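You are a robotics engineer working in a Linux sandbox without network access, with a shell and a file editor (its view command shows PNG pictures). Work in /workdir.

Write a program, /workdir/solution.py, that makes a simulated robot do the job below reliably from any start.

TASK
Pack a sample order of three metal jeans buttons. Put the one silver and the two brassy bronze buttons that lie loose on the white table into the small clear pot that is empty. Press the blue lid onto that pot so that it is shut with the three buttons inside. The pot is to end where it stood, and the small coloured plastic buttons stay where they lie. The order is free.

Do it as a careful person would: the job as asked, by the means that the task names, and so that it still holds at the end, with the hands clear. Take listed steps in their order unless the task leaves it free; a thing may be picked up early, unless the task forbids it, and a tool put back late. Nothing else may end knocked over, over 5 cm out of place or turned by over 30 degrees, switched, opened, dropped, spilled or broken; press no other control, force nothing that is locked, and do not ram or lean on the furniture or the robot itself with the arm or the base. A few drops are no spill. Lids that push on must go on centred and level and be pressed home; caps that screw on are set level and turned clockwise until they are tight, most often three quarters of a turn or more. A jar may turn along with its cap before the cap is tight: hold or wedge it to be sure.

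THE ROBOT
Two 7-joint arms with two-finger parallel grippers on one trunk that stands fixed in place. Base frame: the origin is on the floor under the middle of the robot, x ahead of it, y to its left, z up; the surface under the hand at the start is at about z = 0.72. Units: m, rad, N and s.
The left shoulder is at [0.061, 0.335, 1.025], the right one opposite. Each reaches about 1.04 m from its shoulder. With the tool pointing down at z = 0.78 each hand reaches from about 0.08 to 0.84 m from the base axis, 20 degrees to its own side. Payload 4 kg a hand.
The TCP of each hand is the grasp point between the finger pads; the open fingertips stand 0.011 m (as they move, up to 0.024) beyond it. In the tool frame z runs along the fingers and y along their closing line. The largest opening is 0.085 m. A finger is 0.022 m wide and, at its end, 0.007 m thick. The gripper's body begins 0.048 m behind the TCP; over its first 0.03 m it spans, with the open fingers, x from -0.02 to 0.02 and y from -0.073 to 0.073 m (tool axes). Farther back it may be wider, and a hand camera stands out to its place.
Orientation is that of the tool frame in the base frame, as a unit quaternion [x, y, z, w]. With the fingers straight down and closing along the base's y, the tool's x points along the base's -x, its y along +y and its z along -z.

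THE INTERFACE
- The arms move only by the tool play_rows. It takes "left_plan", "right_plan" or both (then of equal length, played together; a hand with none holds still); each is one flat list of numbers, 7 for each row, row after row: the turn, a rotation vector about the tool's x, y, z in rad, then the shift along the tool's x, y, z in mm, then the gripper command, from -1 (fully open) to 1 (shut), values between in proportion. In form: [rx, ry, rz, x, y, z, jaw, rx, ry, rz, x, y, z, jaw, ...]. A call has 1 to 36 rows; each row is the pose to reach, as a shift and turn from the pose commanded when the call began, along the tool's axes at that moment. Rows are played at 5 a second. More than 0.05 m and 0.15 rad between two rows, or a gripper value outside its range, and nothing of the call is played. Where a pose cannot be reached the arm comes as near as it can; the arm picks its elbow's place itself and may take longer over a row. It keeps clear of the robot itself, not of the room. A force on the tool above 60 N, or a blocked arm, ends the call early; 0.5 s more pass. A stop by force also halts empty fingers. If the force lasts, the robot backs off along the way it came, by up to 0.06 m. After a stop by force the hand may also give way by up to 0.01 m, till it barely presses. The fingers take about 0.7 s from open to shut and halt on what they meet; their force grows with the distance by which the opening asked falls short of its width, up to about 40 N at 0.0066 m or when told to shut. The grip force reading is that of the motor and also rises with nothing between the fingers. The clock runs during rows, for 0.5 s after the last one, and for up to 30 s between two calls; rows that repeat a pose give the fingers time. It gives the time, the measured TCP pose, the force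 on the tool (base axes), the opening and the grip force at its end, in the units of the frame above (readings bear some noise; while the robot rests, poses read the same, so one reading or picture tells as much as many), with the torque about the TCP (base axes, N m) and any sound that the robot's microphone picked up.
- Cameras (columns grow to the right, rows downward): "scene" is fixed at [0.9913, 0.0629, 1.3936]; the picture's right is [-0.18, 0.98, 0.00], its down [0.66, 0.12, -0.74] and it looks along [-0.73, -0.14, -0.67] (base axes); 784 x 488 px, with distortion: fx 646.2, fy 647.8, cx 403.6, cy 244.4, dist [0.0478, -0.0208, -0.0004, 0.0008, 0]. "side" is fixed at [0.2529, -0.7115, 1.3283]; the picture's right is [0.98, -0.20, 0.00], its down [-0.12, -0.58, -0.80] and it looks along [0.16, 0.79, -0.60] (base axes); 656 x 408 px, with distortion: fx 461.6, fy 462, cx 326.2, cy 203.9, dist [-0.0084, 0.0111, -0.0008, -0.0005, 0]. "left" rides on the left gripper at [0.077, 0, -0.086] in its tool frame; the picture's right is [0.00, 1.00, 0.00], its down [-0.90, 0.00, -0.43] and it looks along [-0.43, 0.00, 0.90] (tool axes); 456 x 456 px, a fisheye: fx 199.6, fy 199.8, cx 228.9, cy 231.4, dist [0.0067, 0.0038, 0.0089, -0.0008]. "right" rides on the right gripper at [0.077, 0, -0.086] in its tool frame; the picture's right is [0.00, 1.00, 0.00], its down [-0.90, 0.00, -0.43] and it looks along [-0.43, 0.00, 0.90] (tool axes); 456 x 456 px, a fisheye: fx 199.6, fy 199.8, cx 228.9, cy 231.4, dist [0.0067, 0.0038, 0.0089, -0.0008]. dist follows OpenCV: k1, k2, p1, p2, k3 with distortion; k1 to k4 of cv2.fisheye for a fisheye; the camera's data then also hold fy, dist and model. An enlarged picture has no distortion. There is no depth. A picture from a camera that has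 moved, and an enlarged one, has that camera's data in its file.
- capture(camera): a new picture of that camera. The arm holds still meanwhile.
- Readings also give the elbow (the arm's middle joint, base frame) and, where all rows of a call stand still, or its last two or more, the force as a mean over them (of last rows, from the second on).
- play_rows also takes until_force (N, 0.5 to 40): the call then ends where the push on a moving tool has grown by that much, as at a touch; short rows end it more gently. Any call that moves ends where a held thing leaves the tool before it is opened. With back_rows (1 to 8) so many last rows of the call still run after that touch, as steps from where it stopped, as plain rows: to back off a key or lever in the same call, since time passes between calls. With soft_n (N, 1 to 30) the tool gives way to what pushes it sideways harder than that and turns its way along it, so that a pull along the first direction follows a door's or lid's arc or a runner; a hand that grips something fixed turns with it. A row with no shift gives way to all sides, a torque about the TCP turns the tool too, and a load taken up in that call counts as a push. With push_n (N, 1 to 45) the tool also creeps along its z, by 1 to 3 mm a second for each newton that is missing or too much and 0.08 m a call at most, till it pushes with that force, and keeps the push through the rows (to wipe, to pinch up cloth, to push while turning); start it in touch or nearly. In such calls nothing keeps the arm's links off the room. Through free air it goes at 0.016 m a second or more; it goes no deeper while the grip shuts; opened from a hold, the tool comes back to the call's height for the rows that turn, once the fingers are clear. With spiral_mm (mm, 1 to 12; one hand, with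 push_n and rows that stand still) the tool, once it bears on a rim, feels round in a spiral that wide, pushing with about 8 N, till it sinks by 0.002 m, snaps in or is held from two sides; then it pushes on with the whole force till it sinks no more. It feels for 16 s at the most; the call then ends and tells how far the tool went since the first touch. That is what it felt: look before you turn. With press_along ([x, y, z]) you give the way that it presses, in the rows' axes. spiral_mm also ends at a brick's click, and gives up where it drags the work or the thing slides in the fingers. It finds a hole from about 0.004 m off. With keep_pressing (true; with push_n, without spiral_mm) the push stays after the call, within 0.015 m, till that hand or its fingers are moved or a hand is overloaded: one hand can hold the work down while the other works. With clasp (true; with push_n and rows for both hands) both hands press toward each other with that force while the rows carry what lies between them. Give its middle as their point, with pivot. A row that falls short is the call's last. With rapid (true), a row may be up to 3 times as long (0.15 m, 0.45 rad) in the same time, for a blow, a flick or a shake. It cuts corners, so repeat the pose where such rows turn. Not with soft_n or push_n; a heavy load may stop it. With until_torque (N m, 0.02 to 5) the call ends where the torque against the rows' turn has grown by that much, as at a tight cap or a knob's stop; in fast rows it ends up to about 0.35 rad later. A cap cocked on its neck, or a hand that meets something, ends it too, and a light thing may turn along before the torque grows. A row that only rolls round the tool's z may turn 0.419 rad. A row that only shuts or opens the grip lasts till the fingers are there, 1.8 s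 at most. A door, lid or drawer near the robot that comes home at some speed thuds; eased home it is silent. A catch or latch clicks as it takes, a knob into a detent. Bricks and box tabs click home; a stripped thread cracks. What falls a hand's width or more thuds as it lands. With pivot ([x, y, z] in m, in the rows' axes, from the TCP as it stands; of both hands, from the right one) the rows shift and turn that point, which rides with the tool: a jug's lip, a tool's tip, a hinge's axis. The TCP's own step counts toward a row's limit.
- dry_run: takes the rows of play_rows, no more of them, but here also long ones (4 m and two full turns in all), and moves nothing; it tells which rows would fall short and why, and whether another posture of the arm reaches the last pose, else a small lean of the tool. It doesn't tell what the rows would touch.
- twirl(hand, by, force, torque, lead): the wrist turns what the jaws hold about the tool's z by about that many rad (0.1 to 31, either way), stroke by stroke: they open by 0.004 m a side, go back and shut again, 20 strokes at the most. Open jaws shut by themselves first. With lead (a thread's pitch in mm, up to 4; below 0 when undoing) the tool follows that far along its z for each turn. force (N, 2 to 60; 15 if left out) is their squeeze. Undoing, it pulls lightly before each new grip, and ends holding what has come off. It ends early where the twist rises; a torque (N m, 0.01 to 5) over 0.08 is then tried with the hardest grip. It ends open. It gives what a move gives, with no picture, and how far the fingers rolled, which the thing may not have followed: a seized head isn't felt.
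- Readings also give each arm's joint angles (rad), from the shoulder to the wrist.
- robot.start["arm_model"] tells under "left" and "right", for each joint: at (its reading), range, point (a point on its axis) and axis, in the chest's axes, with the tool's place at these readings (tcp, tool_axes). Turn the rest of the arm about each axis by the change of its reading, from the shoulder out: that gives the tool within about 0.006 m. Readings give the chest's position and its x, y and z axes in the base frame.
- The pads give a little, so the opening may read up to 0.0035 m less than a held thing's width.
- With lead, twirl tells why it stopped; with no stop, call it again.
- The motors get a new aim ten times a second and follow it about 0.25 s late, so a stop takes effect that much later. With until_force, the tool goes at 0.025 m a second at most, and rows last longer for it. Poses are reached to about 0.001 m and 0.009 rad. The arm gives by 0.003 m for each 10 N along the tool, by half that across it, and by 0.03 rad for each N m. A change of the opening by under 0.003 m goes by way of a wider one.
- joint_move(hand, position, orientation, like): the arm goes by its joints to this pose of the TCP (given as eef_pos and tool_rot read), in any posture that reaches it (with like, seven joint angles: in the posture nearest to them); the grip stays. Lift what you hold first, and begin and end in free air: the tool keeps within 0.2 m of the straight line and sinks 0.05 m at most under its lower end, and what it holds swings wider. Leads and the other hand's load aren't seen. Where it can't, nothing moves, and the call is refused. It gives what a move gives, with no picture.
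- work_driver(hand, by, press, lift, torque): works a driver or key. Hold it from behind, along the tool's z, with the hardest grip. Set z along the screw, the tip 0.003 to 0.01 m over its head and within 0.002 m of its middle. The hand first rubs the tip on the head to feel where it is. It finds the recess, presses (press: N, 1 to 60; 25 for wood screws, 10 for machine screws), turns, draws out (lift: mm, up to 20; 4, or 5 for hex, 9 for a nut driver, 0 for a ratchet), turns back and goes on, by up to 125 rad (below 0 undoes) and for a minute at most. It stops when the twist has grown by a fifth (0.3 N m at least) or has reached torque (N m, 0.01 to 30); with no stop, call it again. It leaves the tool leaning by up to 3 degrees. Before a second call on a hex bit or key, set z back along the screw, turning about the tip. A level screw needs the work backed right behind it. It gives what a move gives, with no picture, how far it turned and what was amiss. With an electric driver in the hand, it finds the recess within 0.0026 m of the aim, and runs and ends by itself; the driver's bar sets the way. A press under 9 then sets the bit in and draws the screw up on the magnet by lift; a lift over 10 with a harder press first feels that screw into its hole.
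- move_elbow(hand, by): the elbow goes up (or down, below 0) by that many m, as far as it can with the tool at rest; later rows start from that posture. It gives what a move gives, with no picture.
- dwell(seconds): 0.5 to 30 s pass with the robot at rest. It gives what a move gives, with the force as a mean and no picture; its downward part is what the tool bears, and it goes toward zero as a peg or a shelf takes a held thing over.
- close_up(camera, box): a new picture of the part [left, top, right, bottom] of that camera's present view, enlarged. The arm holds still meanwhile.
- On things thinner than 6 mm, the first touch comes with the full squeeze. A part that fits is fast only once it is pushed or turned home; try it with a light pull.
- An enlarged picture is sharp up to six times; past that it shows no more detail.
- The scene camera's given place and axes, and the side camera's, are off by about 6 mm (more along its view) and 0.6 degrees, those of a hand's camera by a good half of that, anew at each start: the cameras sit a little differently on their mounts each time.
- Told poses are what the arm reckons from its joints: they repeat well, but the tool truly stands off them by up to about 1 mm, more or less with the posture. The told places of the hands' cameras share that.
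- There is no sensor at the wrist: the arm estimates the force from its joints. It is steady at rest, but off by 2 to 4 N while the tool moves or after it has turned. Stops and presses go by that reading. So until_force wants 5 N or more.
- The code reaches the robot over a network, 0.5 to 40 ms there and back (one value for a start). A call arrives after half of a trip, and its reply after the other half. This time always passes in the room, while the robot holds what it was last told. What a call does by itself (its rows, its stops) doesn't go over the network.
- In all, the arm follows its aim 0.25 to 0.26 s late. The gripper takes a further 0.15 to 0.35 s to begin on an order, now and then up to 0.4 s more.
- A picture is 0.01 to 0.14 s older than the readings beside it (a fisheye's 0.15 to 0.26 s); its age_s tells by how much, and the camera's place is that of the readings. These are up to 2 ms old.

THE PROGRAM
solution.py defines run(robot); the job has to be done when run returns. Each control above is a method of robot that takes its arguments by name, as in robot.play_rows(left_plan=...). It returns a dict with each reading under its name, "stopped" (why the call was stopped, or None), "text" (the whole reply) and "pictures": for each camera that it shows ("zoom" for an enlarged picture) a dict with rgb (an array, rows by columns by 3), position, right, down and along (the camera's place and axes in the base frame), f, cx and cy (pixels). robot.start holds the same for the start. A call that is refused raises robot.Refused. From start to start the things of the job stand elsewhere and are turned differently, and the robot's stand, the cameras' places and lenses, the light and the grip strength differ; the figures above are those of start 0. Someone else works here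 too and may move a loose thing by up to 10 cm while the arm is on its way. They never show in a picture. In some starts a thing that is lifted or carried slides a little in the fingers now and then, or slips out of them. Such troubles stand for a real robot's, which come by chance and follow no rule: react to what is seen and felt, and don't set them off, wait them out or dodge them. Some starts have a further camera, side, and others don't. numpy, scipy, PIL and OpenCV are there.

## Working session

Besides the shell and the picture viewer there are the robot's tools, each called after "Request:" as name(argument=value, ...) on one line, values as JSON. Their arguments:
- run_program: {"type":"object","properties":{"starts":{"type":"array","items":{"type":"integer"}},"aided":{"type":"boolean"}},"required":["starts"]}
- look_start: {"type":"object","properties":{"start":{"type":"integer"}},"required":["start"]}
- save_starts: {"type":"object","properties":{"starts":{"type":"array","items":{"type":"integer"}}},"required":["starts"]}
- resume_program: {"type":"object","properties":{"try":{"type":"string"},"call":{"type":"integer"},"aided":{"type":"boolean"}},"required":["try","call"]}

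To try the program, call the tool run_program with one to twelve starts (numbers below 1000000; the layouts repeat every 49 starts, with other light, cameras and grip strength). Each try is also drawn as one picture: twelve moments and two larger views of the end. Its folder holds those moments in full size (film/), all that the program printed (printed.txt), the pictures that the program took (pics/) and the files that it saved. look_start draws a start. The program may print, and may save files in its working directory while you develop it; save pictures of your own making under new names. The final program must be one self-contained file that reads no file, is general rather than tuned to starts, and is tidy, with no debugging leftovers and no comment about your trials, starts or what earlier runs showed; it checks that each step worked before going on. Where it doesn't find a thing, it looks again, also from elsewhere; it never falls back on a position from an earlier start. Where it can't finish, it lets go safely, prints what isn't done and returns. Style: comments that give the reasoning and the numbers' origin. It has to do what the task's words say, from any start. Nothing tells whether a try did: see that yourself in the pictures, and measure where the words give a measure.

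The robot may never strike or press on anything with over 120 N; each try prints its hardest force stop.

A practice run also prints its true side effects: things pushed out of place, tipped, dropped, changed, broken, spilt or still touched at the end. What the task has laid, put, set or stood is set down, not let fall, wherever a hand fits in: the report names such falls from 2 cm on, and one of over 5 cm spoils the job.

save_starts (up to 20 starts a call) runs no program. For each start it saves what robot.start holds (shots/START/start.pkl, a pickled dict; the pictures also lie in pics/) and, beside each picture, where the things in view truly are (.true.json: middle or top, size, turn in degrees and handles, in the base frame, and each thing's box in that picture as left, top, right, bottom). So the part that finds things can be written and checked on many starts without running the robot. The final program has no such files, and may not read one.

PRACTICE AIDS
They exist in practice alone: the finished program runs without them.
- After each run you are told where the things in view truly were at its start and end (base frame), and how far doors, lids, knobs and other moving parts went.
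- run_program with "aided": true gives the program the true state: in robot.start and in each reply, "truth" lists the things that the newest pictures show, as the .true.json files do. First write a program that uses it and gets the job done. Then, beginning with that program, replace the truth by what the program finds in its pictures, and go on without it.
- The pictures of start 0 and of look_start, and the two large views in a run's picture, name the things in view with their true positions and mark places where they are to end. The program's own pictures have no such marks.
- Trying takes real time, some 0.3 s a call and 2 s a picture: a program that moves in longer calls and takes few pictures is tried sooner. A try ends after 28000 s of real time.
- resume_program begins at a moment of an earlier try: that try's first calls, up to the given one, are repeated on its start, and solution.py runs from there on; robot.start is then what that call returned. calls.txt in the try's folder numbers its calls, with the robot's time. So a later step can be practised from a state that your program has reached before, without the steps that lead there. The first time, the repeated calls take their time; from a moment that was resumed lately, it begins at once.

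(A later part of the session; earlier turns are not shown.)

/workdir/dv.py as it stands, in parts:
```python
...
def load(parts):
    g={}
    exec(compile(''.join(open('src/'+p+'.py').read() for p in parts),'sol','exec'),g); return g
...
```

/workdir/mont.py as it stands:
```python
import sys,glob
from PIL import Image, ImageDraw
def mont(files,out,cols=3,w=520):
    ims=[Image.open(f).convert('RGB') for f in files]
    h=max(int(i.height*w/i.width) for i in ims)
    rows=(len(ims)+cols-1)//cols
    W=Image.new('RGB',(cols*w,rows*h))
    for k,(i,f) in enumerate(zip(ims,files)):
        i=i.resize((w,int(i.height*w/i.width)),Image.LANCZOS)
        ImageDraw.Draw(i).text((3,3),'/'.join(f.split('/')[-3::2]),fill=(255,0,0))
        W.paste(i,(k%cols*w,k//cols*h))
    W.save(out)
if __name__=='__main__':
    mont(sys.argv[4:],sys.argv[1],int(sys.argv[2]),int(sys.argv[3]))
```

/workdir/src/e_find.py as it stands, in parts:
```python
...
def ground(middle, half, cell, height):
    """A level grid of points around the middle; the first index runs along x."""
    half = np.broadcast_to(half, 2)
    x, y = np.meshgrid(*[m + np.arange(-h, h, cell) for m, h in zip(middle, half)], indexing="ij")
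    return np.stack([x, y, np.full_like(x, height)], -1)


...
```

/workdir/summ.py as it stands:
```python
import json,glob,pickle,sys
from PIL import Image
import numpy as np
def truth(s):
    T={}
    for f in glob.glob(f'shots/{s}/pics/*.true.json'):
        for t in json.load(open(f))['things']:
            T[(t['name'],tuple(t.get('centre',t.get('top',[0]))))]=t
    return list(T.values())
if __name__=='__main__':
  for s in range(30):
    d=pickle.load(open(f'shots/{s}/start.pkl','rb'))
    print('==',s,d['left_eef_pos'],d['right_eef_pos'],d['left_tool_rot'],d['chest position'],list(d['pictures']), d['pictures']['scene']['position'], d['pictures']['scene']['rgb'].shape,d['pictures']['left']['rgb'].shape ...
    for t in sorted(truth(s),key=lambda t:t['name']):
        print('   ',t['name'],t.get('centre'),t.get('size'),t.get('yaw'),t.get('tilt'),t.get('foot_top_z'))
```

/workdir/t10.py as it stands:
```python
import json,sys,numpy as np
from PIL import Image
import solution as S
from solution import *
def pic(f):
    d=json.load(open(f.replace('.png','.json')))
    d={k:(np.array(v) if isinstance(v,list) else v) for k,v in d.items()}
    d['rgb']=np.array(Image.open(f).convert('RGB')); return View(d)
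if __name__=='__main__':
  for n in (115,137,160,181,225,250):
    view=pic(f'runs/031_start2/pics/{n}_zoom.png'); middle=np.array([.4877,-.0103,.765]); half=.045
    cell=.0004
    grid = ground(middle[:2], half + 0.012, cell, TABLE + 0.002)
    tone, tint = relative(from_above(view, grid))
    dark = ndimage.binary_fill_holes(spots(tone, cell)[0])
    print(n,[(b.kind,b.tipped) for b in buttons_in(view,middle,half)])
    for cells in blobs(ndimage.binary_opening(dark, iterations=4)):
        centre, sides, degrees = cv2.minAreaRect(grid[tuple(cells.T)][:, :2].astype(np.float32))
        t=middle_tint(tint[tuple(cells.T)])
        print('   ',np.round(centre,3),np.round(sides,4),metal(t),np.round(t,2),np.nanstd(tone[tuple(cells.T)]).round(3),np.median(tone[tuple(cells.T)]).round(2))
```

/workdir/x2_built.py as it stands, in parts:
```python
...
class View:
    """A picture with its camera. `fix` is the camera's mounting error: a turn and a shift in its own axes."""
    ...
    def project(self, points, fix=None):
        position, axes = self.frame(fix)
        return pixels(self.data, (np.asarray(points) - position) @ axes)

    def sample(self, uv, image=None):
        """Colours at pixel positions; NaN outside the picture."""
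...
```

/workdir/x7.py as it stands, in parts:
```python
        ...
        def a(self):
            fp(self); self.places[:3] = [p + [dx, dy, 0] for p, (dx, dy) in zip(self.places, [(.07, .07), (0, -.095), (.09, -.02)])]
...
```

Request:
run_program(starts=[12,1,13,6,20,27,29,21,11,26])

```text
start 12: the program ran to its end; ended at 444 s after 309 calls; force stops 0; side effects: none; picture: runs/034_start12/film.png
truly, at the start (base frame, m): 20 mm jeans button middle [0.448, -0.407, 0.724], turned -12.0 degrees; stock pot middle [0.567, -0.19, 0.742], turned -142.0 degrees; 17 mm bronze jeans button middle [0.386, -0.241, 0.724], turned -44.0 degrees; 17 mm bronze jeans button middle [0.356, -0.019, 0.724], turned -103.0 degrees; marker cap middle [0.665, 0.06, 0.73], turned 80.0 degrees; pot lid middle [0.52, 0.15, 0.725], turned 90.0 degrees; marker pen middle [0.714, 0.053, 0.729], turned 80.0 degrees; packing slip middle [0.67, 0.145, 0.72], its own corners [[0.707, 0.093, 0.72], [0.707, 0.197, 0.72], [0.633, 0.197, 0.72], [0.633, 0.093, 0.72]], 100% lying open; folded cloth middle [0.587, -0.538, 0.722], its own corners [[0.712, -0.656, 0.721], [0.712, -0.413, 0.721], [0.646, -0.412, 0.722], [0.636, -0.664, 0.721]], 61% lying open; 20 mm bronze jeans button middle [0.787, -0.014, 0.727], turned -98.0 degrees; 20 mm bronze jeans button middle [0.787, -0.036, 0.727], turned -150.0 degrees; sorting pot middle [0.805, -0.025, 0.742], turned 84.0 degrees; 20 mm bronze jeans button middle [0.805, -0.025, 0.727], turned 104.0 degrees; 13 mm shank button middle [0.7, -0.21, 0.723], turned 140.0 degrees; 20 mm bronze jeans button middle [0.823, -0.014, 0.727], turned 12.0 degrees
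truly, at the end (base frame, m): 20 mm jeans button middle [0.573, -0.187, 0.727], turned 108.0 degrees; stock pot middle [0.565, -0.19, 0.742], turned -144.0 degrees; 17 mm bronze jeans button middle [0.547, -0.201, 0.727], turned -24.0 degrees; 17 mm bronze jeans button middle [0.583, -0.177, 0.727], turned -86.0 degrees; folded cloth middle [0.587, -0.538, 0.722], its own corners [[0.712, -0.656, 0.721], [0.712, -0.413, 0.721], [0.646, -0.412, 0.722], [0.636, -0.664, 0.721]], 61% lying open; pot lid middle [0.565, -0.19, 0.764], turned 125.0 degrees; big tub lid middle [0.305, -0.75, 0.725], turned 90.0 degrees
Setback: INJECTED 1
Setback: INJECTED 3
Setback: the fingers did not come down on the table
Setback: the fingers did not come down on the table
Setback: the fingers did not come down on the table
Setback: the fingers did not come down on the table
Setback: INJECTED 5
Done: the three buttons are in the pot and the lid has snapped shut.

start 1: the program ran to its end; ended at 448 s after 321 calls; force stops 0; side effects: none; picture: runs/034_start1/film.png
truly, at the start (base frame, m): 20 mm jeans button middle [0.338, -0.119, 0.724], turned -58.0 degrees; stock pot middle [0.546, -0.133, 0.742], turned -50.0 degrees; 17 mm bronze jeans button middle [0.441, 0.014, 0.724], turned -55.0 degrees; 17 mm bronze jeans button middle [0.404, -0.247, 0.724], turned -90.0 degrees; pot lid middle [0.52, 0.15, 0.725], turned 90.0 degrees; packing slip middle [0.67, 0.145, 0.72], its own corners [[0.707, 0.093, 0.72], [0.707, 0.197, 0.72], [0.633, 0.197, 0.72], [0.633, 0.093, 0.72]], 100% lying open; marker cap middle [0.665, 0.06, 0.73], turned 80.0 degrees; marker pen middle [0.714, 0.053, 0.729], turned 80.0 degrees; ink pad middle [0.8, 0.145, 0.728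], turned 90.0 degrees; 20 mm bronze jeans button middle [0.787, -0.014, 0.727], turned -98.0 degrees; 13 mm shank button middle [0.7, -0.21, 0.723], turned 140.0 degrees; folded cloth middle [0.588, -0.538, 0.722], its own corners [[0.712, -0.656, 0.721], [0.712, -0.413, 0.721], [0.646, -0.412, 0.722], [0.637, -0.664, 0.721]], 61% lying open; sorting pot middle [0.805, -0.025, 0.742], turned 84.0 degrees; 20 mm bronze jeans button middle [0.787, -0.036, 0.727], turned -150.0 degrees; 20 mm bronze jeans button middle [0.805, -0.025, 0.727], turned 104.0 degrees; 20 mm bronze jeans button middle [0.823, -0.014, 0.727], turned 12.0 degrees
truly, at the end (base frame, m): 20 mm jeans button middle [0.526, -0.147, 0.727], turned -19.0 degrees; stock pot middle [0.544, -0.133, 0.742], turned -51.0 degrees; 17 mm bronze jeans button middle [0.545, -0.133, 0.727], turned -21.0 degrees; 17 mm bronze jeans button middle [0.562, -0.119, 0.727], turned -51.0 degrees; folded cloth middle [0.588, -0.538, 0.722], its own corners [[0.712, -0.656, 0.721], [0.712, -0.413, 0.721], [0.646, -0.412, 0.722], [0.637, -0.664, 0.721]], 61% lying open; big tub lid middle [0.305, -0.75, 0.725], turned 90.0 degrees; pot lid middle [0.544, -0.133, 0.764], turned 129.0 degrees
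truly, parts that move: digital scale tare button slides from 0 (shut) to 2 (open) mm: -0 at the start, -0 to -0 on the way, -0 at the end
Setback: the pot is not where it was
Setback: no further loose button is to be seen
Setback: the pot is not where it was
Done: the three buttons are in the pot and the lid has snapped shut.

start 13: the program ran to its end; ended at 332 s after 234 calls; force stops 0; side effects: none; picture: runs/034_start13/film.png
truly, at the start (base frame, m): 20 mm jeans button middle [0.262, -0.347, 0.724], turned -61.0 degrees; stock pot middle [0.506, -0.19, 0.742], turned -83.0 degrees; 17 mm bronze jeans button middle [0.29, 0.018, 0.724], turned 113.0 degrees; 17 mm bronze jeans button middle [0.382, 0.007, 0.724], turned 48.0 degrees; pot lid middle [0.52, 0.1, 0.725], turned 90.0 degrees; marker cap middle [0.665, 0.01, 0.73], turned 80.0 degrees; packing slip middle [0.67, 0.095, 0.72], its own corners [[0.707, 0.043, 0.72], [0.707, 0.147, 0.72], [0.633, 0.147, 0.72], [0.633, 0.043, 0.72]], 100% lying open; marker pen middle [0.714, 0.003, 0.729], turned 80.0 degrees; ink pad middle [0.8, 0.095, 0.728], turned 90.0 degrees; 20 mm bronze jeans button middle [0.787, -0.064, 0.727], turned -98.0 degrees; sorting pot middle [0.805, -0.075, 0.742], turned 84.0 degrees; folded cloth middle [0.588, -0.588, 0.722], its own corners [[0.712, -0.706, 0.721], [0.712, -0.463, 0.721], [0.646, -0.462, 0.722], [0.637, -0.714, 0.721]], 61% lying open
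truly, at the end (base frame, m): 20 mm jeans button middle [0.262, -0.347, 0.724], turned -61.0 degrees; stock pot middle [0.505, -0.192, 0.742], turned -83.0 degrees; 17 mm bronze jeans button middle [0.29, 0.018, 0.724], turned 113.0 degrees; 17 mm bronze jeans button middle [0.382, 0.007, 0.724], turned 48.0 degrees; pot lid middle [0.505, -0.192, 0.764], turned 97.0 degrees; folded cloth middle [0.588, -0.588, 0.722], its own corners [[0.712, -0.706, 0.721], [0.712, -0.463, 0.721], [0.646, -0.462, 0.722], [0.637, -0.714, 0.721]], 61% lying open; big tub lid middle [0.305, -0.8, 0.725], turned 90.0 degrees
truly, parts that move: digital scale tare button slides from 0 (shut) to 2 (open) mm: -0 at the start, -0 to -0 on the way, -0 at the end
Setback: the lid does not go over the rim
Done: the three buttons are in the pot and the lid has snapped shut.

start 6: the program ran to its end; ended at 312 s after 222 calls; force stops 0; side effects: none; picture: runs/034_start6/film.png
truly, at the start (base frame, m): 20 mm jeans button middle [0.408, -0.013, 0.724], turned -50.0 degrees; stock pot middle [0.563, -0.105, 0.742], turned -62.0 degrees; 17 mm bronze jeans button middle [0.321, -0.144, 0.724], turned -153.0 degrees; 17 mm bronze jeans button middle [0.311, -0.355, 0.724], turned 155.0 degrees; pot lid middle [0.52, 0.1, 0.725], turned 90.0 degrees; folded cloth middle [0.587, -0.588, 0.722], its own corners [[0.712, -0.706, 0.721], [0.712, -0.463, 0.721], [0.646, -0.462, 0.722], [0.636, -0.714, 0.721]], 61% lying open; 13 mm shank button middle [0.7, -0.26, 0.723], turned 140.0 degrees; marker cap middle [0.665, 0.01, 0.73], turned 80.0 degrees; packing slip middle [0.67, 0.095, 0.72], its own corners [[0.707, 0.043, 0.72], [0.707, 0.147, 0.72], [0.633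, 0.147, 0.72], [0.633, 0.043, 0.72]], 100% lying open; 14 mm shank button middle [0.79, -0.405, 0.723], turned 172.0 degrees
truly, at the end (base frame, m): 20 mm jeans button middle [0.408, -0.013, 0.724], turned -50.0 degrees; stock pot middle [0.562, -0.104, 0.742], turned -61.0 degrees; 17 mm bronze jeans button middle [0.321, -0.144, 0.724], turned -153.0 degrees; 17 mm bronze jeans button middle [0.311, -0.355, 0.724], turned 155.0 degrees; folded cloth middle [0.587, -0.588, 0.722], its own corners [[0.712, -0.706, 0.721], [0.712, -0.463, 0.721], [0.646, -0.462, 0.722], [0.636, -0.714, 0.721]], 61% lying open; big tub lid middle [0.305, -0.8, 0.725], turned 90.0 degrees; pot lid middle [0.562, -0.104, 0.764], turned 119.0 degrees
Setback: the lid is not between the hands
While recovering: the lid is not between the hands
While recovering: the pot is not to be seen
Done: the three buttons are in the pot and the lid has snapped shut.

start 20: the program ran to its end; ended at 842 s after 672 calls; force stops 0; side effects: none; picture: runs/034_start20/film.png
truly, at the start (base frame, m): 20 mm jeans button middle [0.334, -0.088, 0.724], turned -140.0 degrees; stock pot middle [0.617, -0.294, 0.742], turned -147.0 degrees; 17 mm bronze jeans button middle [0.297, -0.051, 0.724], turned -112.0 degrees; 17 mm bronze jeans button middle [0.431, -0.259, 0.724], turned -177.0 degrees; pot lid middle [0.52, 0.15, 0.725], turned 90.0 degrees; folded cloth middle [0.588, -0.538, 0.722], its own corners [[0.712, -0.656, 0.721], [0.712, -0.413, 0.721], [0.646, -0.412, 0.722], [0.637, -0.664, 0.721]], 61% lying open; marker cap middle [0.665, 0.06, 0.73], turned 80.0 degrees; 17 mm jeans button middle [0.73, -0.569, 0.73], turned 29.0 degrees; 14 mm shank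 button middle [0.736, -0.556, 0.727], turned -129.0 degrees; 14 mm shank button middle [0.727, -0.604, 0.737], turned 13.0 degrees; 20 mm copper jeans button middle [0.743, -0.587, 0.733], turned -21.0 degrees; packing slip middle [0.67, 0.145, 0.72], its own corners [[0.707, 0.093, 0.72], [0.707, 0.197, 0.72], [0.633, 0.197, 0.72], [0.633, 0.093, 0.72]], 100% lying open; 13 mm shank button middle [0.7, -0.21, 0.723], turned 140.0 degrees; 14 mm shank button middle [0.735, -0.621, 0.741], turned -64.0 degrees; 20 mm bronze jeans button middle [0.757, -0.564, 0.728], turned -31.0 degrees; 17 mm jeans button middle [0.737, -0.628, 0.737], turned -100.0 degrees
truly, at the end (base frame, m): 20 mm jeans button middle [0.334, -0.088, 0.724], turned -140.0 degrees; stock pot middle [0.653, -0.285, 0.742], turned -156.0 degrees; 17 mm bronze jeans button middle [0.297, -0.051, 0.724], turned -112.0 degrees; 17 mm bronze jeans button middle [0.431, -0.259, 0.724], turned -177.0 degrees; pot lid middle [0.53, -0.359, 0.726], turned 123.0 degrees; folded cloth middle [0.588, -0.538, 0.722], its own corners [[0.712, -0.656, 0.721], [0.712, -0.413, 0.721], [0.646, -0.412, 0.722], [0.637, -0.664, 0.721]], 61% lying open; big tub lid middle [0.305, -0.75, 0.725], turned 90.0 degrees
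Setback: the lid is not between the hands
While recovering: the lid is not between the hands
While recovering: the pot is not to be seen
Setback: the lid is not between the hands
While recovering: the lid is not between the hands
Setback: the lid is not to be seen
Setback: the lid is not to be seen
Setback: the lid is not to be seen
Setback: the lid is not to be seen
Setback: the lid is not to be seen
Setback: the lid is not to be seen
Setback: the lid is not to be seen
Setback: the lid is not to be seen
Setback: the lid is not to be seen
Setback: the lid is not to be seen
Setback: the lid is not to be seen
Setback: the lid is not to be seen
Setback: the lid is not to be seen
Setback: the lid is not to be seen
Setback: the lid is not to be seen
Setback: the lid is not to be seen
Setback: the lid is not to be seen
Setback: the lid is not to be seen
Not done: the pot is not shut.

start 27: the program ran to its end; ended at 302 s after 206 calls; force stops 0; side effects: none; picture: runs/034_start27/film.png
truly, at the start (base frame, m): 20 mm jeans button middle [0.419, -0.149, 0.724], turned -161.0 degrees; stock pot middle [0.55, -0.272, 0.742], turned 38.0 degrees; 17 mm bronze jeans button middle [0.398, -0.258, 0.724], turned 154.0 degrees; 17 mm bronze jeans button middle [0.273, -0.067, 0.724], turned -162.0 degrees; folded cloth middle [0.588, -0.538, 0.722], its own corners [[0.712, -0.656, 0.721], [0.712, -0.413, 0.721], [0.646, -0.412, 0.722], [0.637, -0.664, 0.721]], 61% lying open; pot lid middle [0.52, 0.15, 0.725], turned 90.0 degrees; 14 mm shank button middle [0.736, -0.556, 0.727], turned -129.0 degrees; 17 mm jeans button middle [0.73, -0.569, 0.73], turned 29.0 degrees; 14 mm shank button middle [0.727, -0.604, 0.737], turned 13.0 degrees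; 20 mm copper jeans button middle [0.743, -0.587, 0.733], turned -21.0 degrees; 14 mm shank button middle [0.735, -0.586, 0.728], turned 173.0 degrees; 14 mm shank button middle [0.733, -0.602, 0.731], turned -169.0 degrees; 20 mm bronze jeans button middle [0.757, -0.564, 0.728], turned -31.0 degrees; 14 mm shank button middle [0.735, -0.621, 0.741], turned -64.0 degrees; 17 mm jeans button middle [0.729, -0.613, 0.728], turned 179.0 degrees; 17 mm jeans button middle [0.752, -0.577, 0.729], turned -68.0 degrees
truly, at the end (base frame, m): 20 mm jeans button middle [0.419, -0.149, 0.724], turned -161.0 degrees; stock pot middle [0.551, -0.27, 0.742], turned 38.0 degrees; 17 mm bronze jeans button middle [0.398, -0.258, 0.724], turned 154.0 degrees; 17 mm bronze jeans button middle [0.273, -0.067, 0.724], turned -162.0 degrees; pot lid middle [0.551, -0.27, 0.764], turned 128.0 degrees; folded cloth middle [0.588, -0.538, 0.722], its own corners [[0.712, -0.656, 0.721], [0.712, -0.413, 0.721], [0.646, -0.412, 0.722], [0.637, -0.664, 0.721]], 61% lying open; big tub lid middle [0.305, -0.75, 0.725], turned 90.0 degrees
Setback: the lid is not between the hands
While recovering: the lid is not between the hands
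Done: the three buttons are in the pot and the lid has snapped shut.

start 29: the program ran to its end; ended at 311 s after 217 calls; force stops 0; side effects: none; picture: runs/034_start29/film.png
truly, at the start (base frame, m): 20 mm jeans button middle [0.335, -0.36, 0.724], turned -90.0 degrees; stock pot middle [0.53, -0.121, 0.742], turned 6.0 degrees; 17 mm bronze jeans button middle [0.367, -0.042, 0.724], turned 179.0 degrees; 17 mm bronze jeans button middle [0.377, -0.279, 0.724], turned -53.0 degrees; pot lid middle [0.57, 0.1, 0.725], turned 90.0 degrees; marker cap middle [0.715, 0.01, 0.73], turned 80.0 degrees; packing slip middle [0.72, 0.095, 0.72], its own corners [[0.757, 0.043, 0.72], [0.757, 0.147, 0.72], [0.683, 0.147, 0.72], [0.683, 0.043, 0.72]], 100% lying open; marker pen middle [0.764, 0.003, 0.729], turned 80.0 degrees; folded cloth middle [0.637, -0.588, 0.722], its own corners [[0.762, -0.706, 0.721], [0.762, -0.463, 0.721], [0.696, -0.462, 0.722], [0.686, -0.714, 0.721]], 61% lying open
truly, at the end (base frame, m): 20 mm jeans button middle [0.335, -0.36, 0.724], turned -90.0 degrees; stock pot middle [0.53, -0.12, 0.742], turned 7.0 degrees; 17 mm bronze jeans button middle [0.367, -0.042, 0.724], turned 179.0 degrees; 17 mm bronze jeans button middle [0.377, -0.279, 0.724], turned -53.0 degrees; folded cloth middle [0.637, -0.588, 0.722], its own corners [[0.762, -0.706, 0.721], [0.762, -0.463, 0.721], [0.696, -0.462, 0.722], [0.686, -0.714, 0.721]], 61% lying open; pot lid middle [0.53, -0.12, 0.764], turned 97.0 degrees; big tub lid middle [0.355, -0.8, 0.725], turned 90.0 degrees
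Setback: the lid is not between the hands
While recovering: the lid is not between the hands
Done: the three buttons are in the pot and the lid has snapped shut.

start 21: the program ran to its end; ended at 328 s after 229 calls; force stops 0; side effects: none; picture: runs/034_start21/film.png
truly, at the start (base frame, m): 20 mm jeans button middle [0.401, -0.293, 0.724], turned -124.0 degrees; stock pot middle [0.675, -0.325, 0.742], turned 55.0 degrees; 17 mm bronze jeans button middle [0.375, -0.138, 0.724], turned -152.0 degrees; 17 mm bronze jeans button middle [0.362, 0.037, 0.724], turned -102.0 degrees; pot lid middle [0.57, 0.1, 0.725], turned 90.0 degrees; folded cloth middle [0.638, -0.588, 0.722], its own corners [[0.762, -0.706, 0.721], [0.762, -0.463, 0.721], [0.696, -0.462, 0.722], [0.687, -0.714, 0.721]], 61% lying open
truly, at the end (base frame, m): 20 mm jeans button middle [0.692, -0.337, 0.727], turned -156.0 degrees; stock pot middle [0.674, -0.325, 0.742], turned 56.0 degrees; 17 mm bronze jeans button middle [0.673, -0.325, 0.727], turned 174.0 degrees; 17 mm bronze jeans button middle [0.654, -0.311, 0.727], turned -155.0 degrees; pot lid middle [0.674, -0.325, 0.764], turned 56.0 degrees; 13 mm shank button middle [0.75, -0.26, 0.723], turned 140.0 degrees; digital scale middle [0.915, -0.25, 0.729], turned 86.0 degrees; folded cloth middle [0.638, -0.588, 0.722], its own corners [[0.762, -0.706, 0.721], [0.762, -0.463, 0.721], [0.696, -0.462, 0.722], [0.687, -0.714, 0.721]], 61% lying open; 14 mm shank button middle [0.84, -0.404, 0.723], turned 172.0 degrees; 20 mm bronze jeans button middle [0.837, -0.085, 0.727], turned -150.0 degrees; sorting pot middle [0.855, -0.075, 0.742], turned 84.0 degrees; 20 mm bronze jeans button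 middle [0.837, -0.064, 0.727], turned -98.0 degrees; 20 mm bronze jeans button middle [0.855, -0.075, 0.727], turned 104.0 degrees; 20 mm bronze jeans button middle [0.873, -0.064, 0.727], turned 12.0 degrees; marker pen middle [0.764, 0.003, 0.729], turned 80.0 degrees; marker cap middle [0.715, 0.01, 0.73], turned 80.0 degrees
Done: the three buttons are in the pot and the lid has snapped shut.

start 11: the program ran to its end; ended at 293 s after 194 calls; force stops 0; side effects: none; picture: runs/034_start11/film.png
truly, at the start (base frame, m): 20 mm jeans button middle [0.331, -0.219, 0.724], turned 26.0 degrees; stock pot middle [0.722, 0.054, 0.742], turned -158.0 degrees; 17 mm bronze jeans button middle [0.384, 0.016, 0.724], turned -9.0 degrees; 17 mm bronze jeans button middle [0.533, -0.21, 0.724], turned 168.0 degrees; pot lid middle [0.62, 0.25, 0.725], turned 90.0 degrees; marker cap middle [0.765, 0.16, 0.73], turned 80.0 degrees; packing slip middle [0.77, 0.245, 0.72], its own corners [[0.807, 0.193, 0.72], [0.807, 0.297, 0.72], [0.733, 0.297, 0.72], [0.733, 0.193, 0.72]], 100% lying open; marker pen middle [0.814, 0.153, 0.729], turned 80.0 degrees; folded cloth middle [0.687, -0.438, 0.722], its own corners [[0.812, -0.556, 0.721], [0.812, -0.313, 0.721], [0.746, -0.312, 0.722], [0.736, -0.564, 0.721]], 61% lying open; 13 mm shank button middle [0.8, -0.11, 0.723], turned 140.0 degrees
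truly, at the end (base frame, m): 20 mm jeans button middle [0.696, 0.048, 0.727], turned 48.0 degrees; stock pot middle [0.718, 0.057, 0.742], turned -158.0 degrees; 17 mm bronze jeans button middle [0.741, 0.065, 0.727], turned 23.0 degrees; 17 mm bronze jeans button middle [0.716, 0.056, 0.727], turned -97.0 degrees; big tub lid middle [0.405, -0.65, 0.725], turned 90.0 degrees; folded cloth middle [0.687, -0.438, 0.722], its own corners [[0.812, -0.556, 0.721], [0.812, -0.313, 0.721], [0.746, -0.312, 0.722], [0.736, -0.564, 0.721]], 61% lying open
Done: the three buttons are in the pot and the lid has snapped shut.

start 26: the program ran to its end; ended at 405 s after 287 calls; force stops 0; side effects: none; picture: runs/034_start26/film.png
truly, at the start (base frame, m): 20 mm jeans button middle [0.359, -0.451, 0.724], turned -55.0 degrees; stock pot middle [0.698, -0.181, 0.742], turned 159.0 degrees; 17 mm bronze jeans button middle [0.3, -0.309, 0.724], turned 138.0 degrees; 17 mm bronze jeans button middle [0.312, -0.158, 0.724], turned -169.0 degrees; pot lid middle [0.57, 0.1, 0.725], turned 90.0 degrees; folded cloth middle [0.637, -0.588, 0.722], its own corners [[0.762, -0.706, 0.721], [0.762, -0.463, 0.721], [0.696, -0.462, 0.722], [0.686, -0.714, 0.721]], 61% lying open
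truly, at the end (base frame, m): 20 mm jeans button middle [0.682, -0.174, 0.727], turned -83.0 degrees; stock pot middle [0.704, -0.182, 0.742], turned 159.0 degrees; 17 mm bronze jeans button middle [0.724, -0.19, 0.727], turned 97.0 degrees; 17 mm bronze jeans button middle [0.709, -0.18, 0.728], turned 159.0 degrees; folded cloth middle [0.637, -0.588, 0.722], its own corners [[0.762, -0.706, 0.721], [0.762, -0.463, 0.721], [0.696, -0.462, 0.722], [0.686, -0.714, 0.721]], 61% lying open; big tub lid middle [0.355, -0.8, 0.725], turned 90.0 degrees
Setback: stopped in row 9 (right hand): the held thing left the tool; the commanded pose is now the measured one
Setback: stopped in row 4 (right hand): the held thing left the tool; the commanded pose is now the measured one
Setback: no further loose button is to be seen
Done: the three buttons are in the pot and the lid has snapped shut.
```

```bash
cd /workdir
for s in 12 20 26; do echo "== $s"; grep -v '^calib' runs/034_start$s/log.txt | grep -v '^pot\|^survey' | cut -c1-140 | head -42; done; ls runs/034_start21/pics | grep -v json | tail -6
```

```text
== 12
MODE wall
button right [ 0.3893 -0.2387] [[([ 0.3858, -0.2414]), 'bronze', False]]
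lifted 0.0005 0.0059
packed []
button right [ 0.3593 -0.0175] [[([ 0.3562, -0.0197]), 'bronze', False]]
lifted 0.0002 0.0059
down [-0.0003  0.0007  0.0003] 0.0059
packed [['bronze', False]]
button right [ 0.4505 -0.4047] [[([ 0.4479, -0.4073]), 'silver', False]]
lifted 0.0001 0.0059
packed [['bronze', False]]
button right [ 0.5098 -0.2177] [[([ 0.5066, -0.2202]), 'bronze', True], [([ 0.4924, -0.1927]), 'silver', True]]
packed [['bronze', False]]
button right [ 0.5066 -0.2202] [[([ 0.5092, -0.2184]), 'bronze', False], [([ 0.4963, -0.1911]), 'silver', True]]
packed [['bronze', False]]
button right [ 0.5141 -0.2113] [[([ 0.5095, -0.2183]), 'bronze', False], [([ 0.4943, -0.1891]), 'silver', True]]
packed [['bronze', False]]
button right [ 0.5088 -0.2185] [[([ 0.5094, -0.2187]), 'bronze', False], [([ 0.4945, -0.189 ]), 'silver', True]]
packed [['bronze', False]]
button right [ 0.5091 -0.2189] [[([ 0.5093, -0.2183]), 'bronze', False], [([ 0.4942, -0.1883]), 'silver', True]]
packed [['bronze', False]]
button right [ 0.5091 -0.2191] [[([ 0.5093, -0.2189]), 'bronze', False], [([ 0.4921, -0.1829]), 'silver', False]]
lifted 0.0001 0.0059
down [-0.0001  0.0005  0.0001] 0.0059
packed [['bronze', False], ['bronze', False]]
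button right [ 0.5096 -0.2193] [[([ 0.4902, -0.1779]), 'silver', False]]
lifted 0.0003 0.0189
packed [['bronze', False], ['bronze', False]]
button right [ 0.4902 -0.1779] [[([ 0.4912, -0.1813]), 'silver', False]]
lifted 0.0 0.0184
down [ 0.0006  0.0002 -0.0004] 0.0184
packed [['silver', False], ['bronze', False], ['bronze', False]]
room [0.5198 0.1503 0.72  ] 0.0973 0.131
lid [-0.1 -1.1  0.4] [ 0.   0.2 -0.1] [0.83 0.82]
lid [ 1.3 -0.5 -0.3] [ 0.2  0.1 -0. ] [0.72 0.71]
lid [-1.  -0.2  0.1] [-1.2  0.   1.2] [1.   1.   0.72 0.7 ]
lid [-0.1 -0.5  0.1] [ 0.1 -0.1  0.1] [1.   1.   0.44 0.43 0.72 0.7 ]
lid [-0.4 -0.1  0.2] [ 0.1  0.8 -0.6] [0.72 0.71]
hooked True [ 0.5853 -0.1874  0.762 ] [ 0.0005 -0.0008 -0.0002]
loose lid [ 0.5653 -0.1904  0.7601] [ 0.2154  0.1278 35.3466] [1.0, 1.0, 1.0]
press -0.0004 [ 0.0002  0.0006 -0.0014] [-3.7  1.4  0.3] ['snap']
after -0.0014
== 20
MODE drop_40_0
room [0.5194 0.1505 0.72  ] 0.1879 0.2467
lid [-0.4 -0.1  0.9] [-0.   0.   0.1] [0.83 0.81]
lid [ 1.4 -0.4 -0.2] [ 0.7 -0.1 -0. ] [0.71 0.71]
DROPPED
lid [-3.9  0.3 -2.6] [ 1.9  0.1 -0.7] [0.41 0.29 0.03 0.  ]
lid [-3.1  2.6 -0.8] [ 0.4  0.3 -0.9] [0.02 0.  ]
loose lid [ 0.5831 -0.3201  0.7446] [  8.4362 -28.0707  32.1957] [1.0, 0.9891, 1.0]
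room [ 0.5831 -0.3201  0.7446] 32.8657 0.0073
lid [-0.2  0.6 -0.2] [ 0.  -0.4  0.3] [0.62 0.63]
lid [ 0.1 -1.4 -0.4] [-1.6 -0.  -0. ] [0.6  0.72]
lid [-0.   0.4 -0.1] [ 0.4  1.3 -0.3] [0.65 0.35 0.42 0.72]
lid [ 0.  -0.3 -0.2] [ 0.4  0.4 -0.5] [0.55 0.36 0.24 0.35 0.47 0.72]
lid [0.6 0.2 1.3] [ 0.4 -4.3  0.7] [0.58 0.72]
hooked False [ 0.628  -0.296   0.7631] [ 0.0003 -0.0008  0.0001]
lid [0.5 0.7 0.6] [-0.1 -4.2  0.2] [0.52 0.72]
lid [ 0.  -0.4  0.1] [-0.1  0.7  0.3] [0.65 0.48 0.38 0.72]
lid [-0.2  0.   0.1] [0.1 0.7 0.4] [0.38 0.72]
packed []
packed []
packed []
packed []
packed []
packed []
packed []
packed []
packed []
packed []
packed []
packed []
packed []
packed []
packed []
packed []
packed []
packed []
packed []
== 26
MODE None
button right [ 0.3023 -0.307 ] [[([ 0.3016, -0.3096]), 'bronze', False]]
lifted 0.0001 0.0059
down [ 0.0002 -0.0006  0.0004] 0.0059
packed [['bronze', False]]
button right [ 0.3143 -0.1555] [[([ 0.3132, -0.1581]), 'bronze', False]]
lifted 0.0 0.0059
packed [['bronze', False]]
button right [ 0.3615 -0.4478] [[([ 0.3605, -0.4524]), 'silver', False]]
lifted -0.0001 0.0059
packed [['bronze', False]]
button right [ 0.4847 -0.1555] []
button right [ 0.3923 -0.4143] [[([ 0.3813, -0.4277]), 'silver', False]]
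lifted 0.0 0.0059
down [-0.0002 -0.0006 -0.0001] 0.0059
packed [['bronze', False], ['silver', False]]
button right [0.7253 0.1063] []
button right [ 0.4115 -0.0857] []
button right [ 0.2358 -0.343 ] []
button right [ 0.3221 -0.1658] []
button right [0.6908 0.1003] []
button right [0.7088 0.0673] []
packed [['bronze', False], ['silver', False]]
packed [['bronze', False], ['silver', False]]
button right [ 0.4497 -0.2882] [[([ 0.4468, -0.2908]), 'bronze', True]]
lifted 0.0001 0.0085
down [ 0.0007 -0.0002 -0.0004] 0.0085
packed [['bronze', True], ['bronze', False], ['silver', False]]
room [0.5697 0.1002 0.72  ] -0.0437 0.1202
lid [ 0.1 -0.7  0.3] [-0.   0.1  0.1] [0.83 0.83]
lid [ 0.2 -0.2 -0.2] [ 0.8 -0.1 -0.5] [0.73 0.72]
lid [0.1 0.8 0.3] [-0.1  0.1 -0.4] [0.88 1.   0.73 0.72]
lid [-0.4 -0.2  0.2] [-0.6  0.   0.7] [0.9  1.   0.44 0.45 0.73 0.72]
lid [ 0.3 -0.1 -0.2] [ 0.3  1.8 -0.1] [0.73 0.72]
hooked True [ 0.6999 -0.1899  0.7616] [0.0009 0.0004 0.0001]
loose lid [ 0.7026 -0.1825  0.76  ] [  0.379    0.1579 -21.3721] [1.0, 1.0, 1.0]
press -0.0007 [ 0.0024  0.0006 -0.0019] [-3.  -0.2  4.1] ['snap']
after -0.0017
251_zoom.png
252_zoom.png
256_zoom.png
257_zoom.png
258_zoom.png
259_zoom.png
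```

```bash
cd /workdir; P=runs/034_start20/pics; ls $P | grep -v json | sed -n 26,62p | paste -sd' '; Q=runs/034_start21/pics; python mont.py v/a.png 4 400 $Q/258_zoom.png $Q/259_zoom.png $(ls $P/*_zoom.png | sed -n '18,19p;28,29p;34,35p;40,43p')
```

```text
085_scene.png 086_side.png 090_zoom.png 096_left.png 098_zoom.png 105_zoom.png 106_zoom.png 111_zoom.png 112_zoom.png 123_zoom.png 124_zoom.png 125_zoom.png 126_zoom.png 127_zoom.png 128_zoom.png 137_zoom.png 138_right.png 139_zoom.png 145_zoom.png 146_left.png 147_zoom.png 150_left.png 153_left.png 156_left.png 159_left.png 164_right.png 167_right.png 170_right.png 172_scene.png 173_side.png 176_left.png 178_zoom.png 181_zoom.png 185_zoom.png 188_zoom.png 195_zoom.png 196_zoom.png
```

View /workdir/v/a.png

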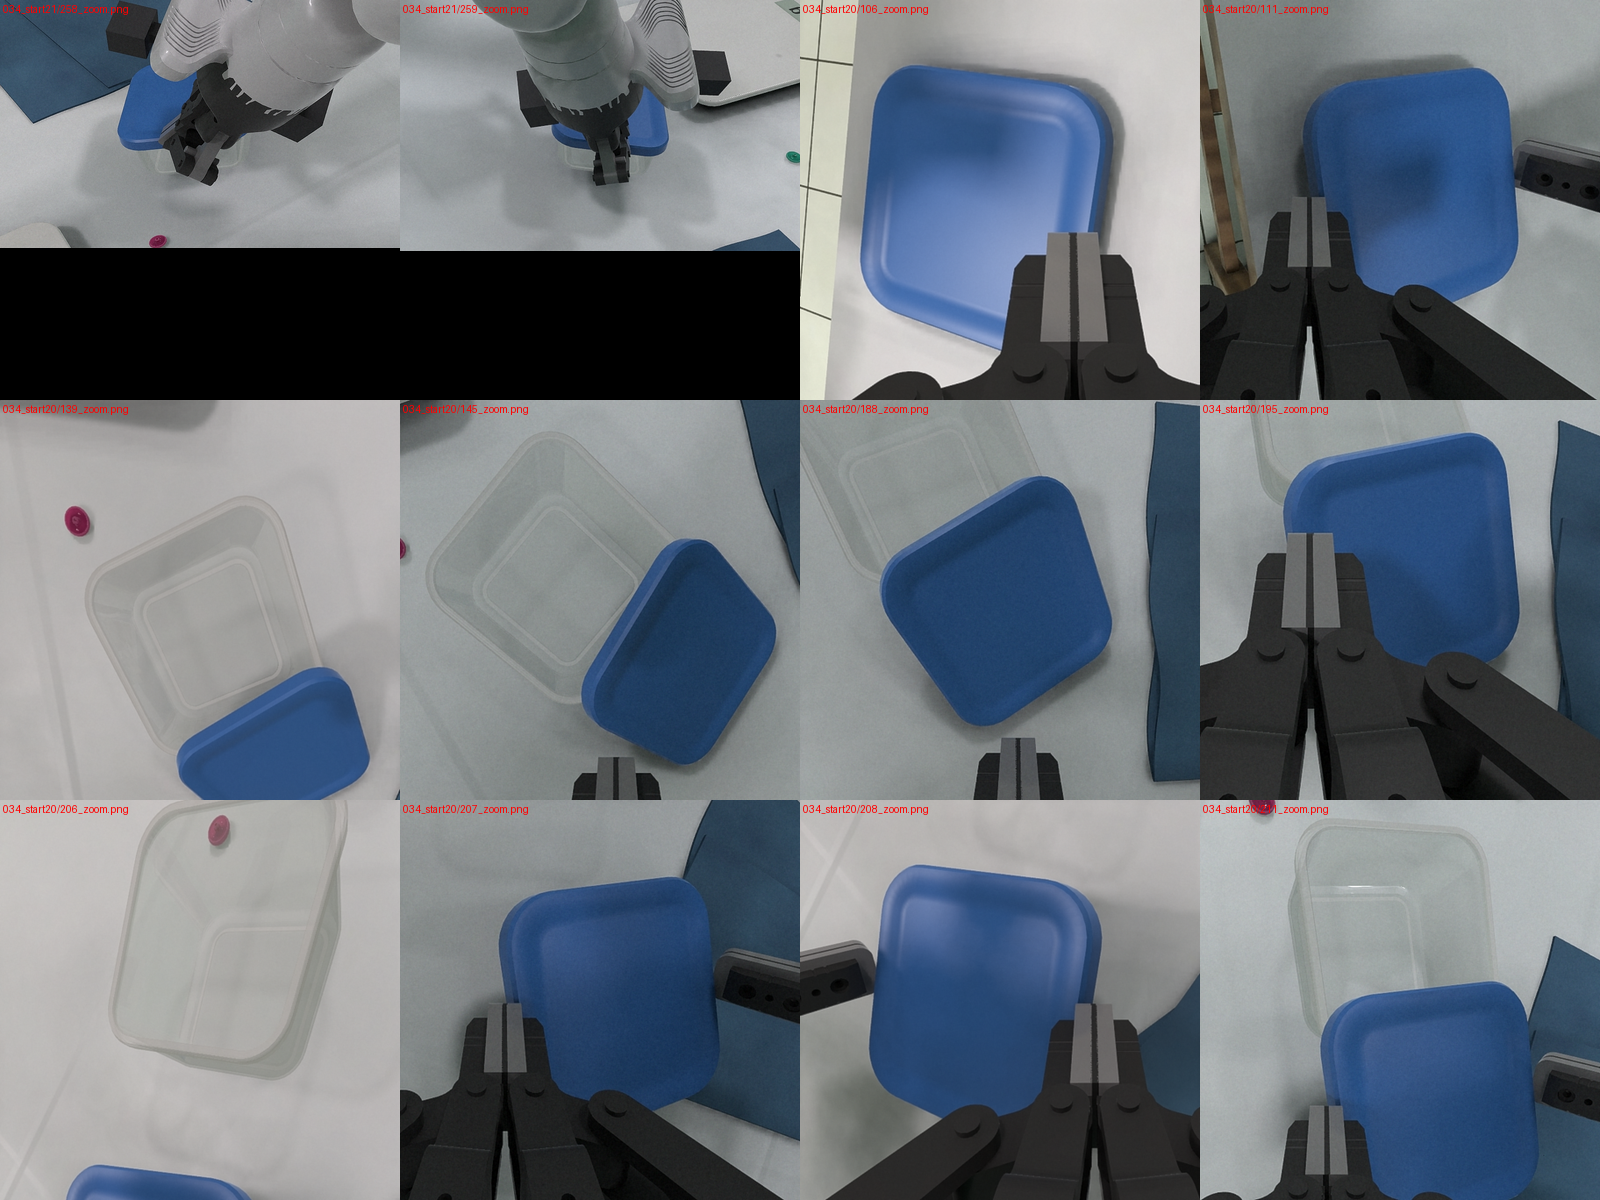

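```bash
cd /workdir; cat > t14.py <<'E'
import glob
from t10 import *
fs=['runs/034_start20/pics/207_zoom.png','runs/034_start20/pics/208_zoom.png']+sorted(glob.glob('runs/034_start20/pics/2[2-4]*_zoom.png'))[2:4]+sorted(glob.glob('runs/034_start20/pics/3*_left.png'))[:1]+sorted(glob.glob('runs/034_start27/pics/*_zoom.png'))[-8:-7]+sorted(glob.glob('runs/034_start21/pics/*_zoom.png'))[-19:-17]
print(fs)
R=[]
for f in fs:
    v=pic(f); im=cv2.resize(v.rgb,(200,200),interpolation=cv2.INTER_AREA) if 0 else v.rgb
    r,g,b=np.moveaxis(im,-1,0)
    pale=(abs(b-r)<.2*g)&(g>.6*np.percentile(g,90)); r=r*np.median(b[pale]/r[pale]); g=g*np.median(b[pale]/g[pale])
    u=b-r; w=ndimage.gaussian_filter(b-2*g+r,1.5); h=ndimage.gaussian_filter(b-g,1.5)/np.maximum(ndimage.gaussian_filter(u,1.5),15)
    cm=lambda x:cv2.applyColorMap(np.clip(x*255,0,255).astype(np.uint8),cv2.COLORMAP_JET)[...,::-1]
    R.append(np.vstack([cv2.resize(x,(200,200),interpolation=cv2.INTER_AREA) for x in (im.astype(np.uint8),cm(u/150),cm((w+20)/70),cm((h-.3)/.5))]))
Image.fromarray(np.hstack(R)).save('v/a.png')
E
python t14.py
```

```text
['runs/034_start20/pics/207_zoom.png', 'runs/034_start20/pics/208_zoom.png', 'runs/034_start20/pics/223_zoom.png', 'runs/034_start20/pics/226_zoom.png', 'runs/034_start20/pics/308_left.png', 'runs/034_start27/pics/197_zoom.png', 'runs/034_start21/pics/189_zoom.png', 'runs/034_start21/pics/190_zoom.png']
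```

View /workdir/v/a.png

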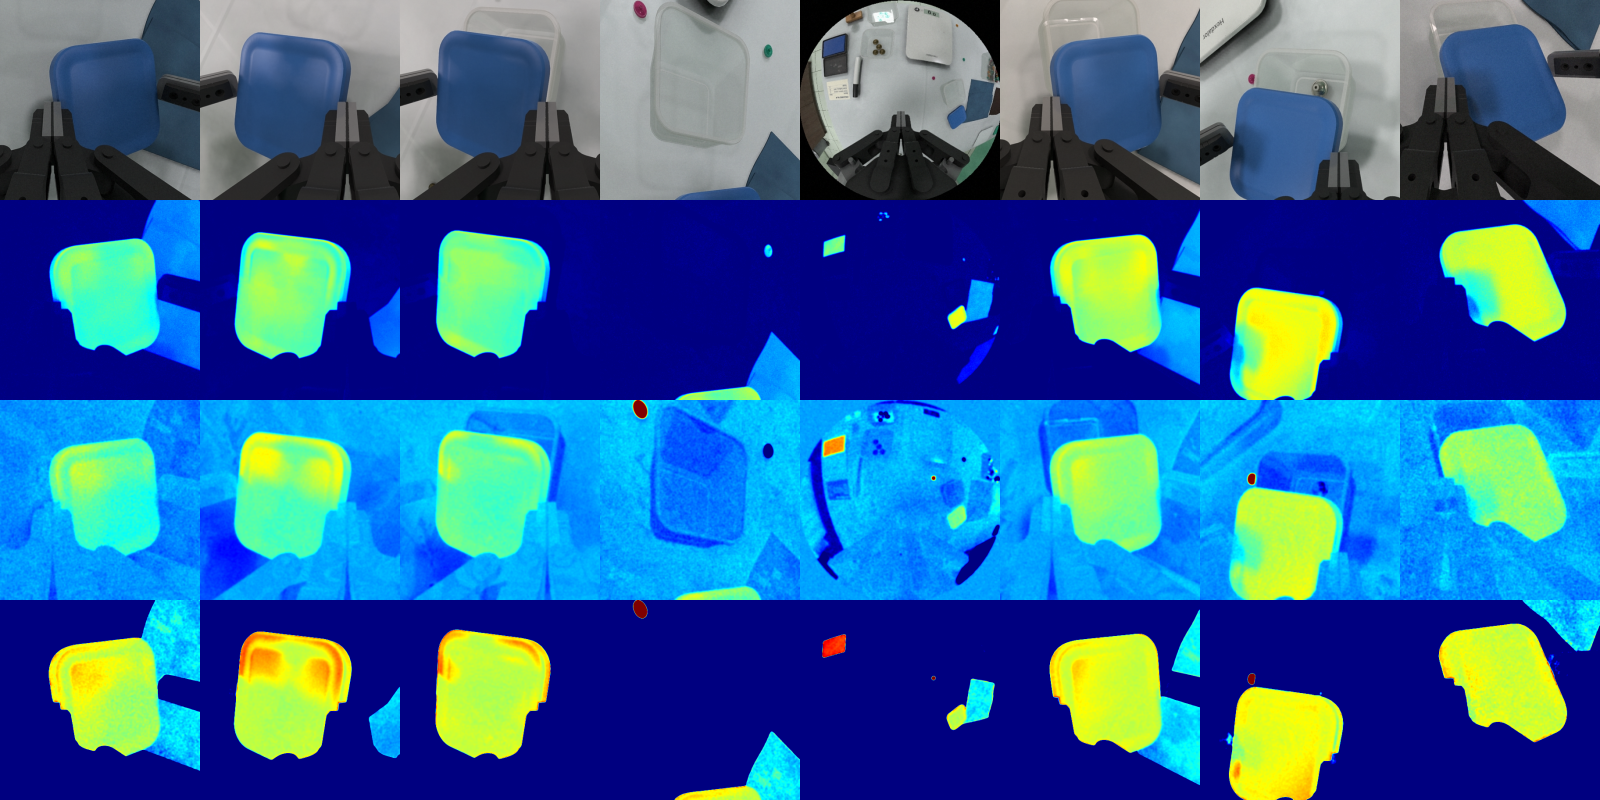

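```bash
cd /workdir; cat > t15.py <<'E'
import glob,pickle
from t10 import *
from summ import truth
def hue(im):
    r,g,b=np.moveaxis(im,-1,0)
    pale=(abs(b-r)<.2*g)&(g>.6*np.percentile(g,90))
    if pale.any(): r=r*np.median(b[pale]/r[pale]); g=g*np.median(b[pale]/g[pale])
    u=ndimage.gaussian_filter(b-r,1.5); return ndimage.gaussian_filter(b-g,1.5)/np.maximum(u,1),u
L=[];C=[]
for s in range(30):
    d=pickle.load(open(f'shots/{s}/start.pkl','rb')); T=truth(s)
    for n,p in d['pictures'].items():
        v=View(p); h,u=hue(v.rgb)
        for name,out,half,off in (('pot lid',L,.035,0),('folded cloth',C,.05,0)):
            t=[t for t in T if t['name']==name]
            if not t: continue
            uv=v.project(ground(t[0]['centre'][:2],half,.004,t[0]['centre'][2]+.003))
            a,b=v.sample(uv,h),v.sample(uv,u); ok=b>15
            if ok.mean()>.7: out.append((s,n,*np.percentile(a[ok],[5,50,95]).round(2),round(float(np.median(b[ok])))))
print('lid',len(L),*[tuple(map(str,x)) for x in sorted(L,key=lambda x:x[2])[:6]],sep='\n')
print('cloth',len(C),*[tuple(map(str,x)) for x in sorted(C,key=lambda x:-x[3])[:6]],sep='\n')
Z=[]
for f in glob.glob('runs/03[14]_start*/pics/0[0-6]*_zoom.png')+glob.glob('runs/026*/pics/0[0-6]*_zoom.png'):
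    im=np.array(Image.open(f).convert('RGB')).astype(np.float32); h,u=hue(im)
    m=ndimage.binary_erosion(u>20,iterations=3); lab,n=ndimage.label(m)
    k=lab[lab.shape[0]//2,lab.shape[1]//2]
    if k: Z.append((f[5:],*np.percentile(h[lab==k],[1,5,50]).round(3)))
print(len(Z),*[tuple(map(str,x)) for x in sorted(Z,key=lambda x:x[2])[:40:5]],sep='\n')
E
python t15.py
```

```text
lid
119
('26', 'right', '0.57', '0.57', '0.58', '111')
('0', 'right', '0.58', '0.58', '0.6', '118')
('0', 'side', '0.58', '0.59', '0.6', '124')
('8', 'right', '0.58', '0.59', '0.6', '104')
('11', 'right', '0.58', '0.59', '0.61', '104')
('14', 'right', '0.58', '0.58', '0.59', '116')
cloth
72
('6', 'scene', '0.47', '0.5', '0.52', '50')
('6', 'left', '0.49', '0.5', '0.52', '53')
('6', 'side', '0.48', '0.5', '0.51', '49')
('10', 'side', '0.49', '0.5', '0.52', '43')
('15', 'scene', '0.48', '0.5', '0.52', '46')
('15', 'left', '0.49', '0.5', '0.51', '45')
238
('031_start3/pics/024_zoom.png', '0.562', '0.572', '0.597')
('034_start13/pics/023_zoom.png', '0.568', '0.576', '0.601')
('026_start0/pics/013_zoom.png', '0.576', '0.578', '0.586')
('031_start17/pics/014_zoom.png', '0.578', '0.581', '0.588')
('031_start2/pics/023_zoom.png', '0.574', '0.582', '0.6')
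('026_start0/pics/040_zoom.png', '0.577', '0.582', '0.596')
('031_start3/pics/014_zoom.png', '0.579', '0.583', '0.596')
('026_start0/pics/050_zoom.png', '0.577', '0.583', '0.601')
```

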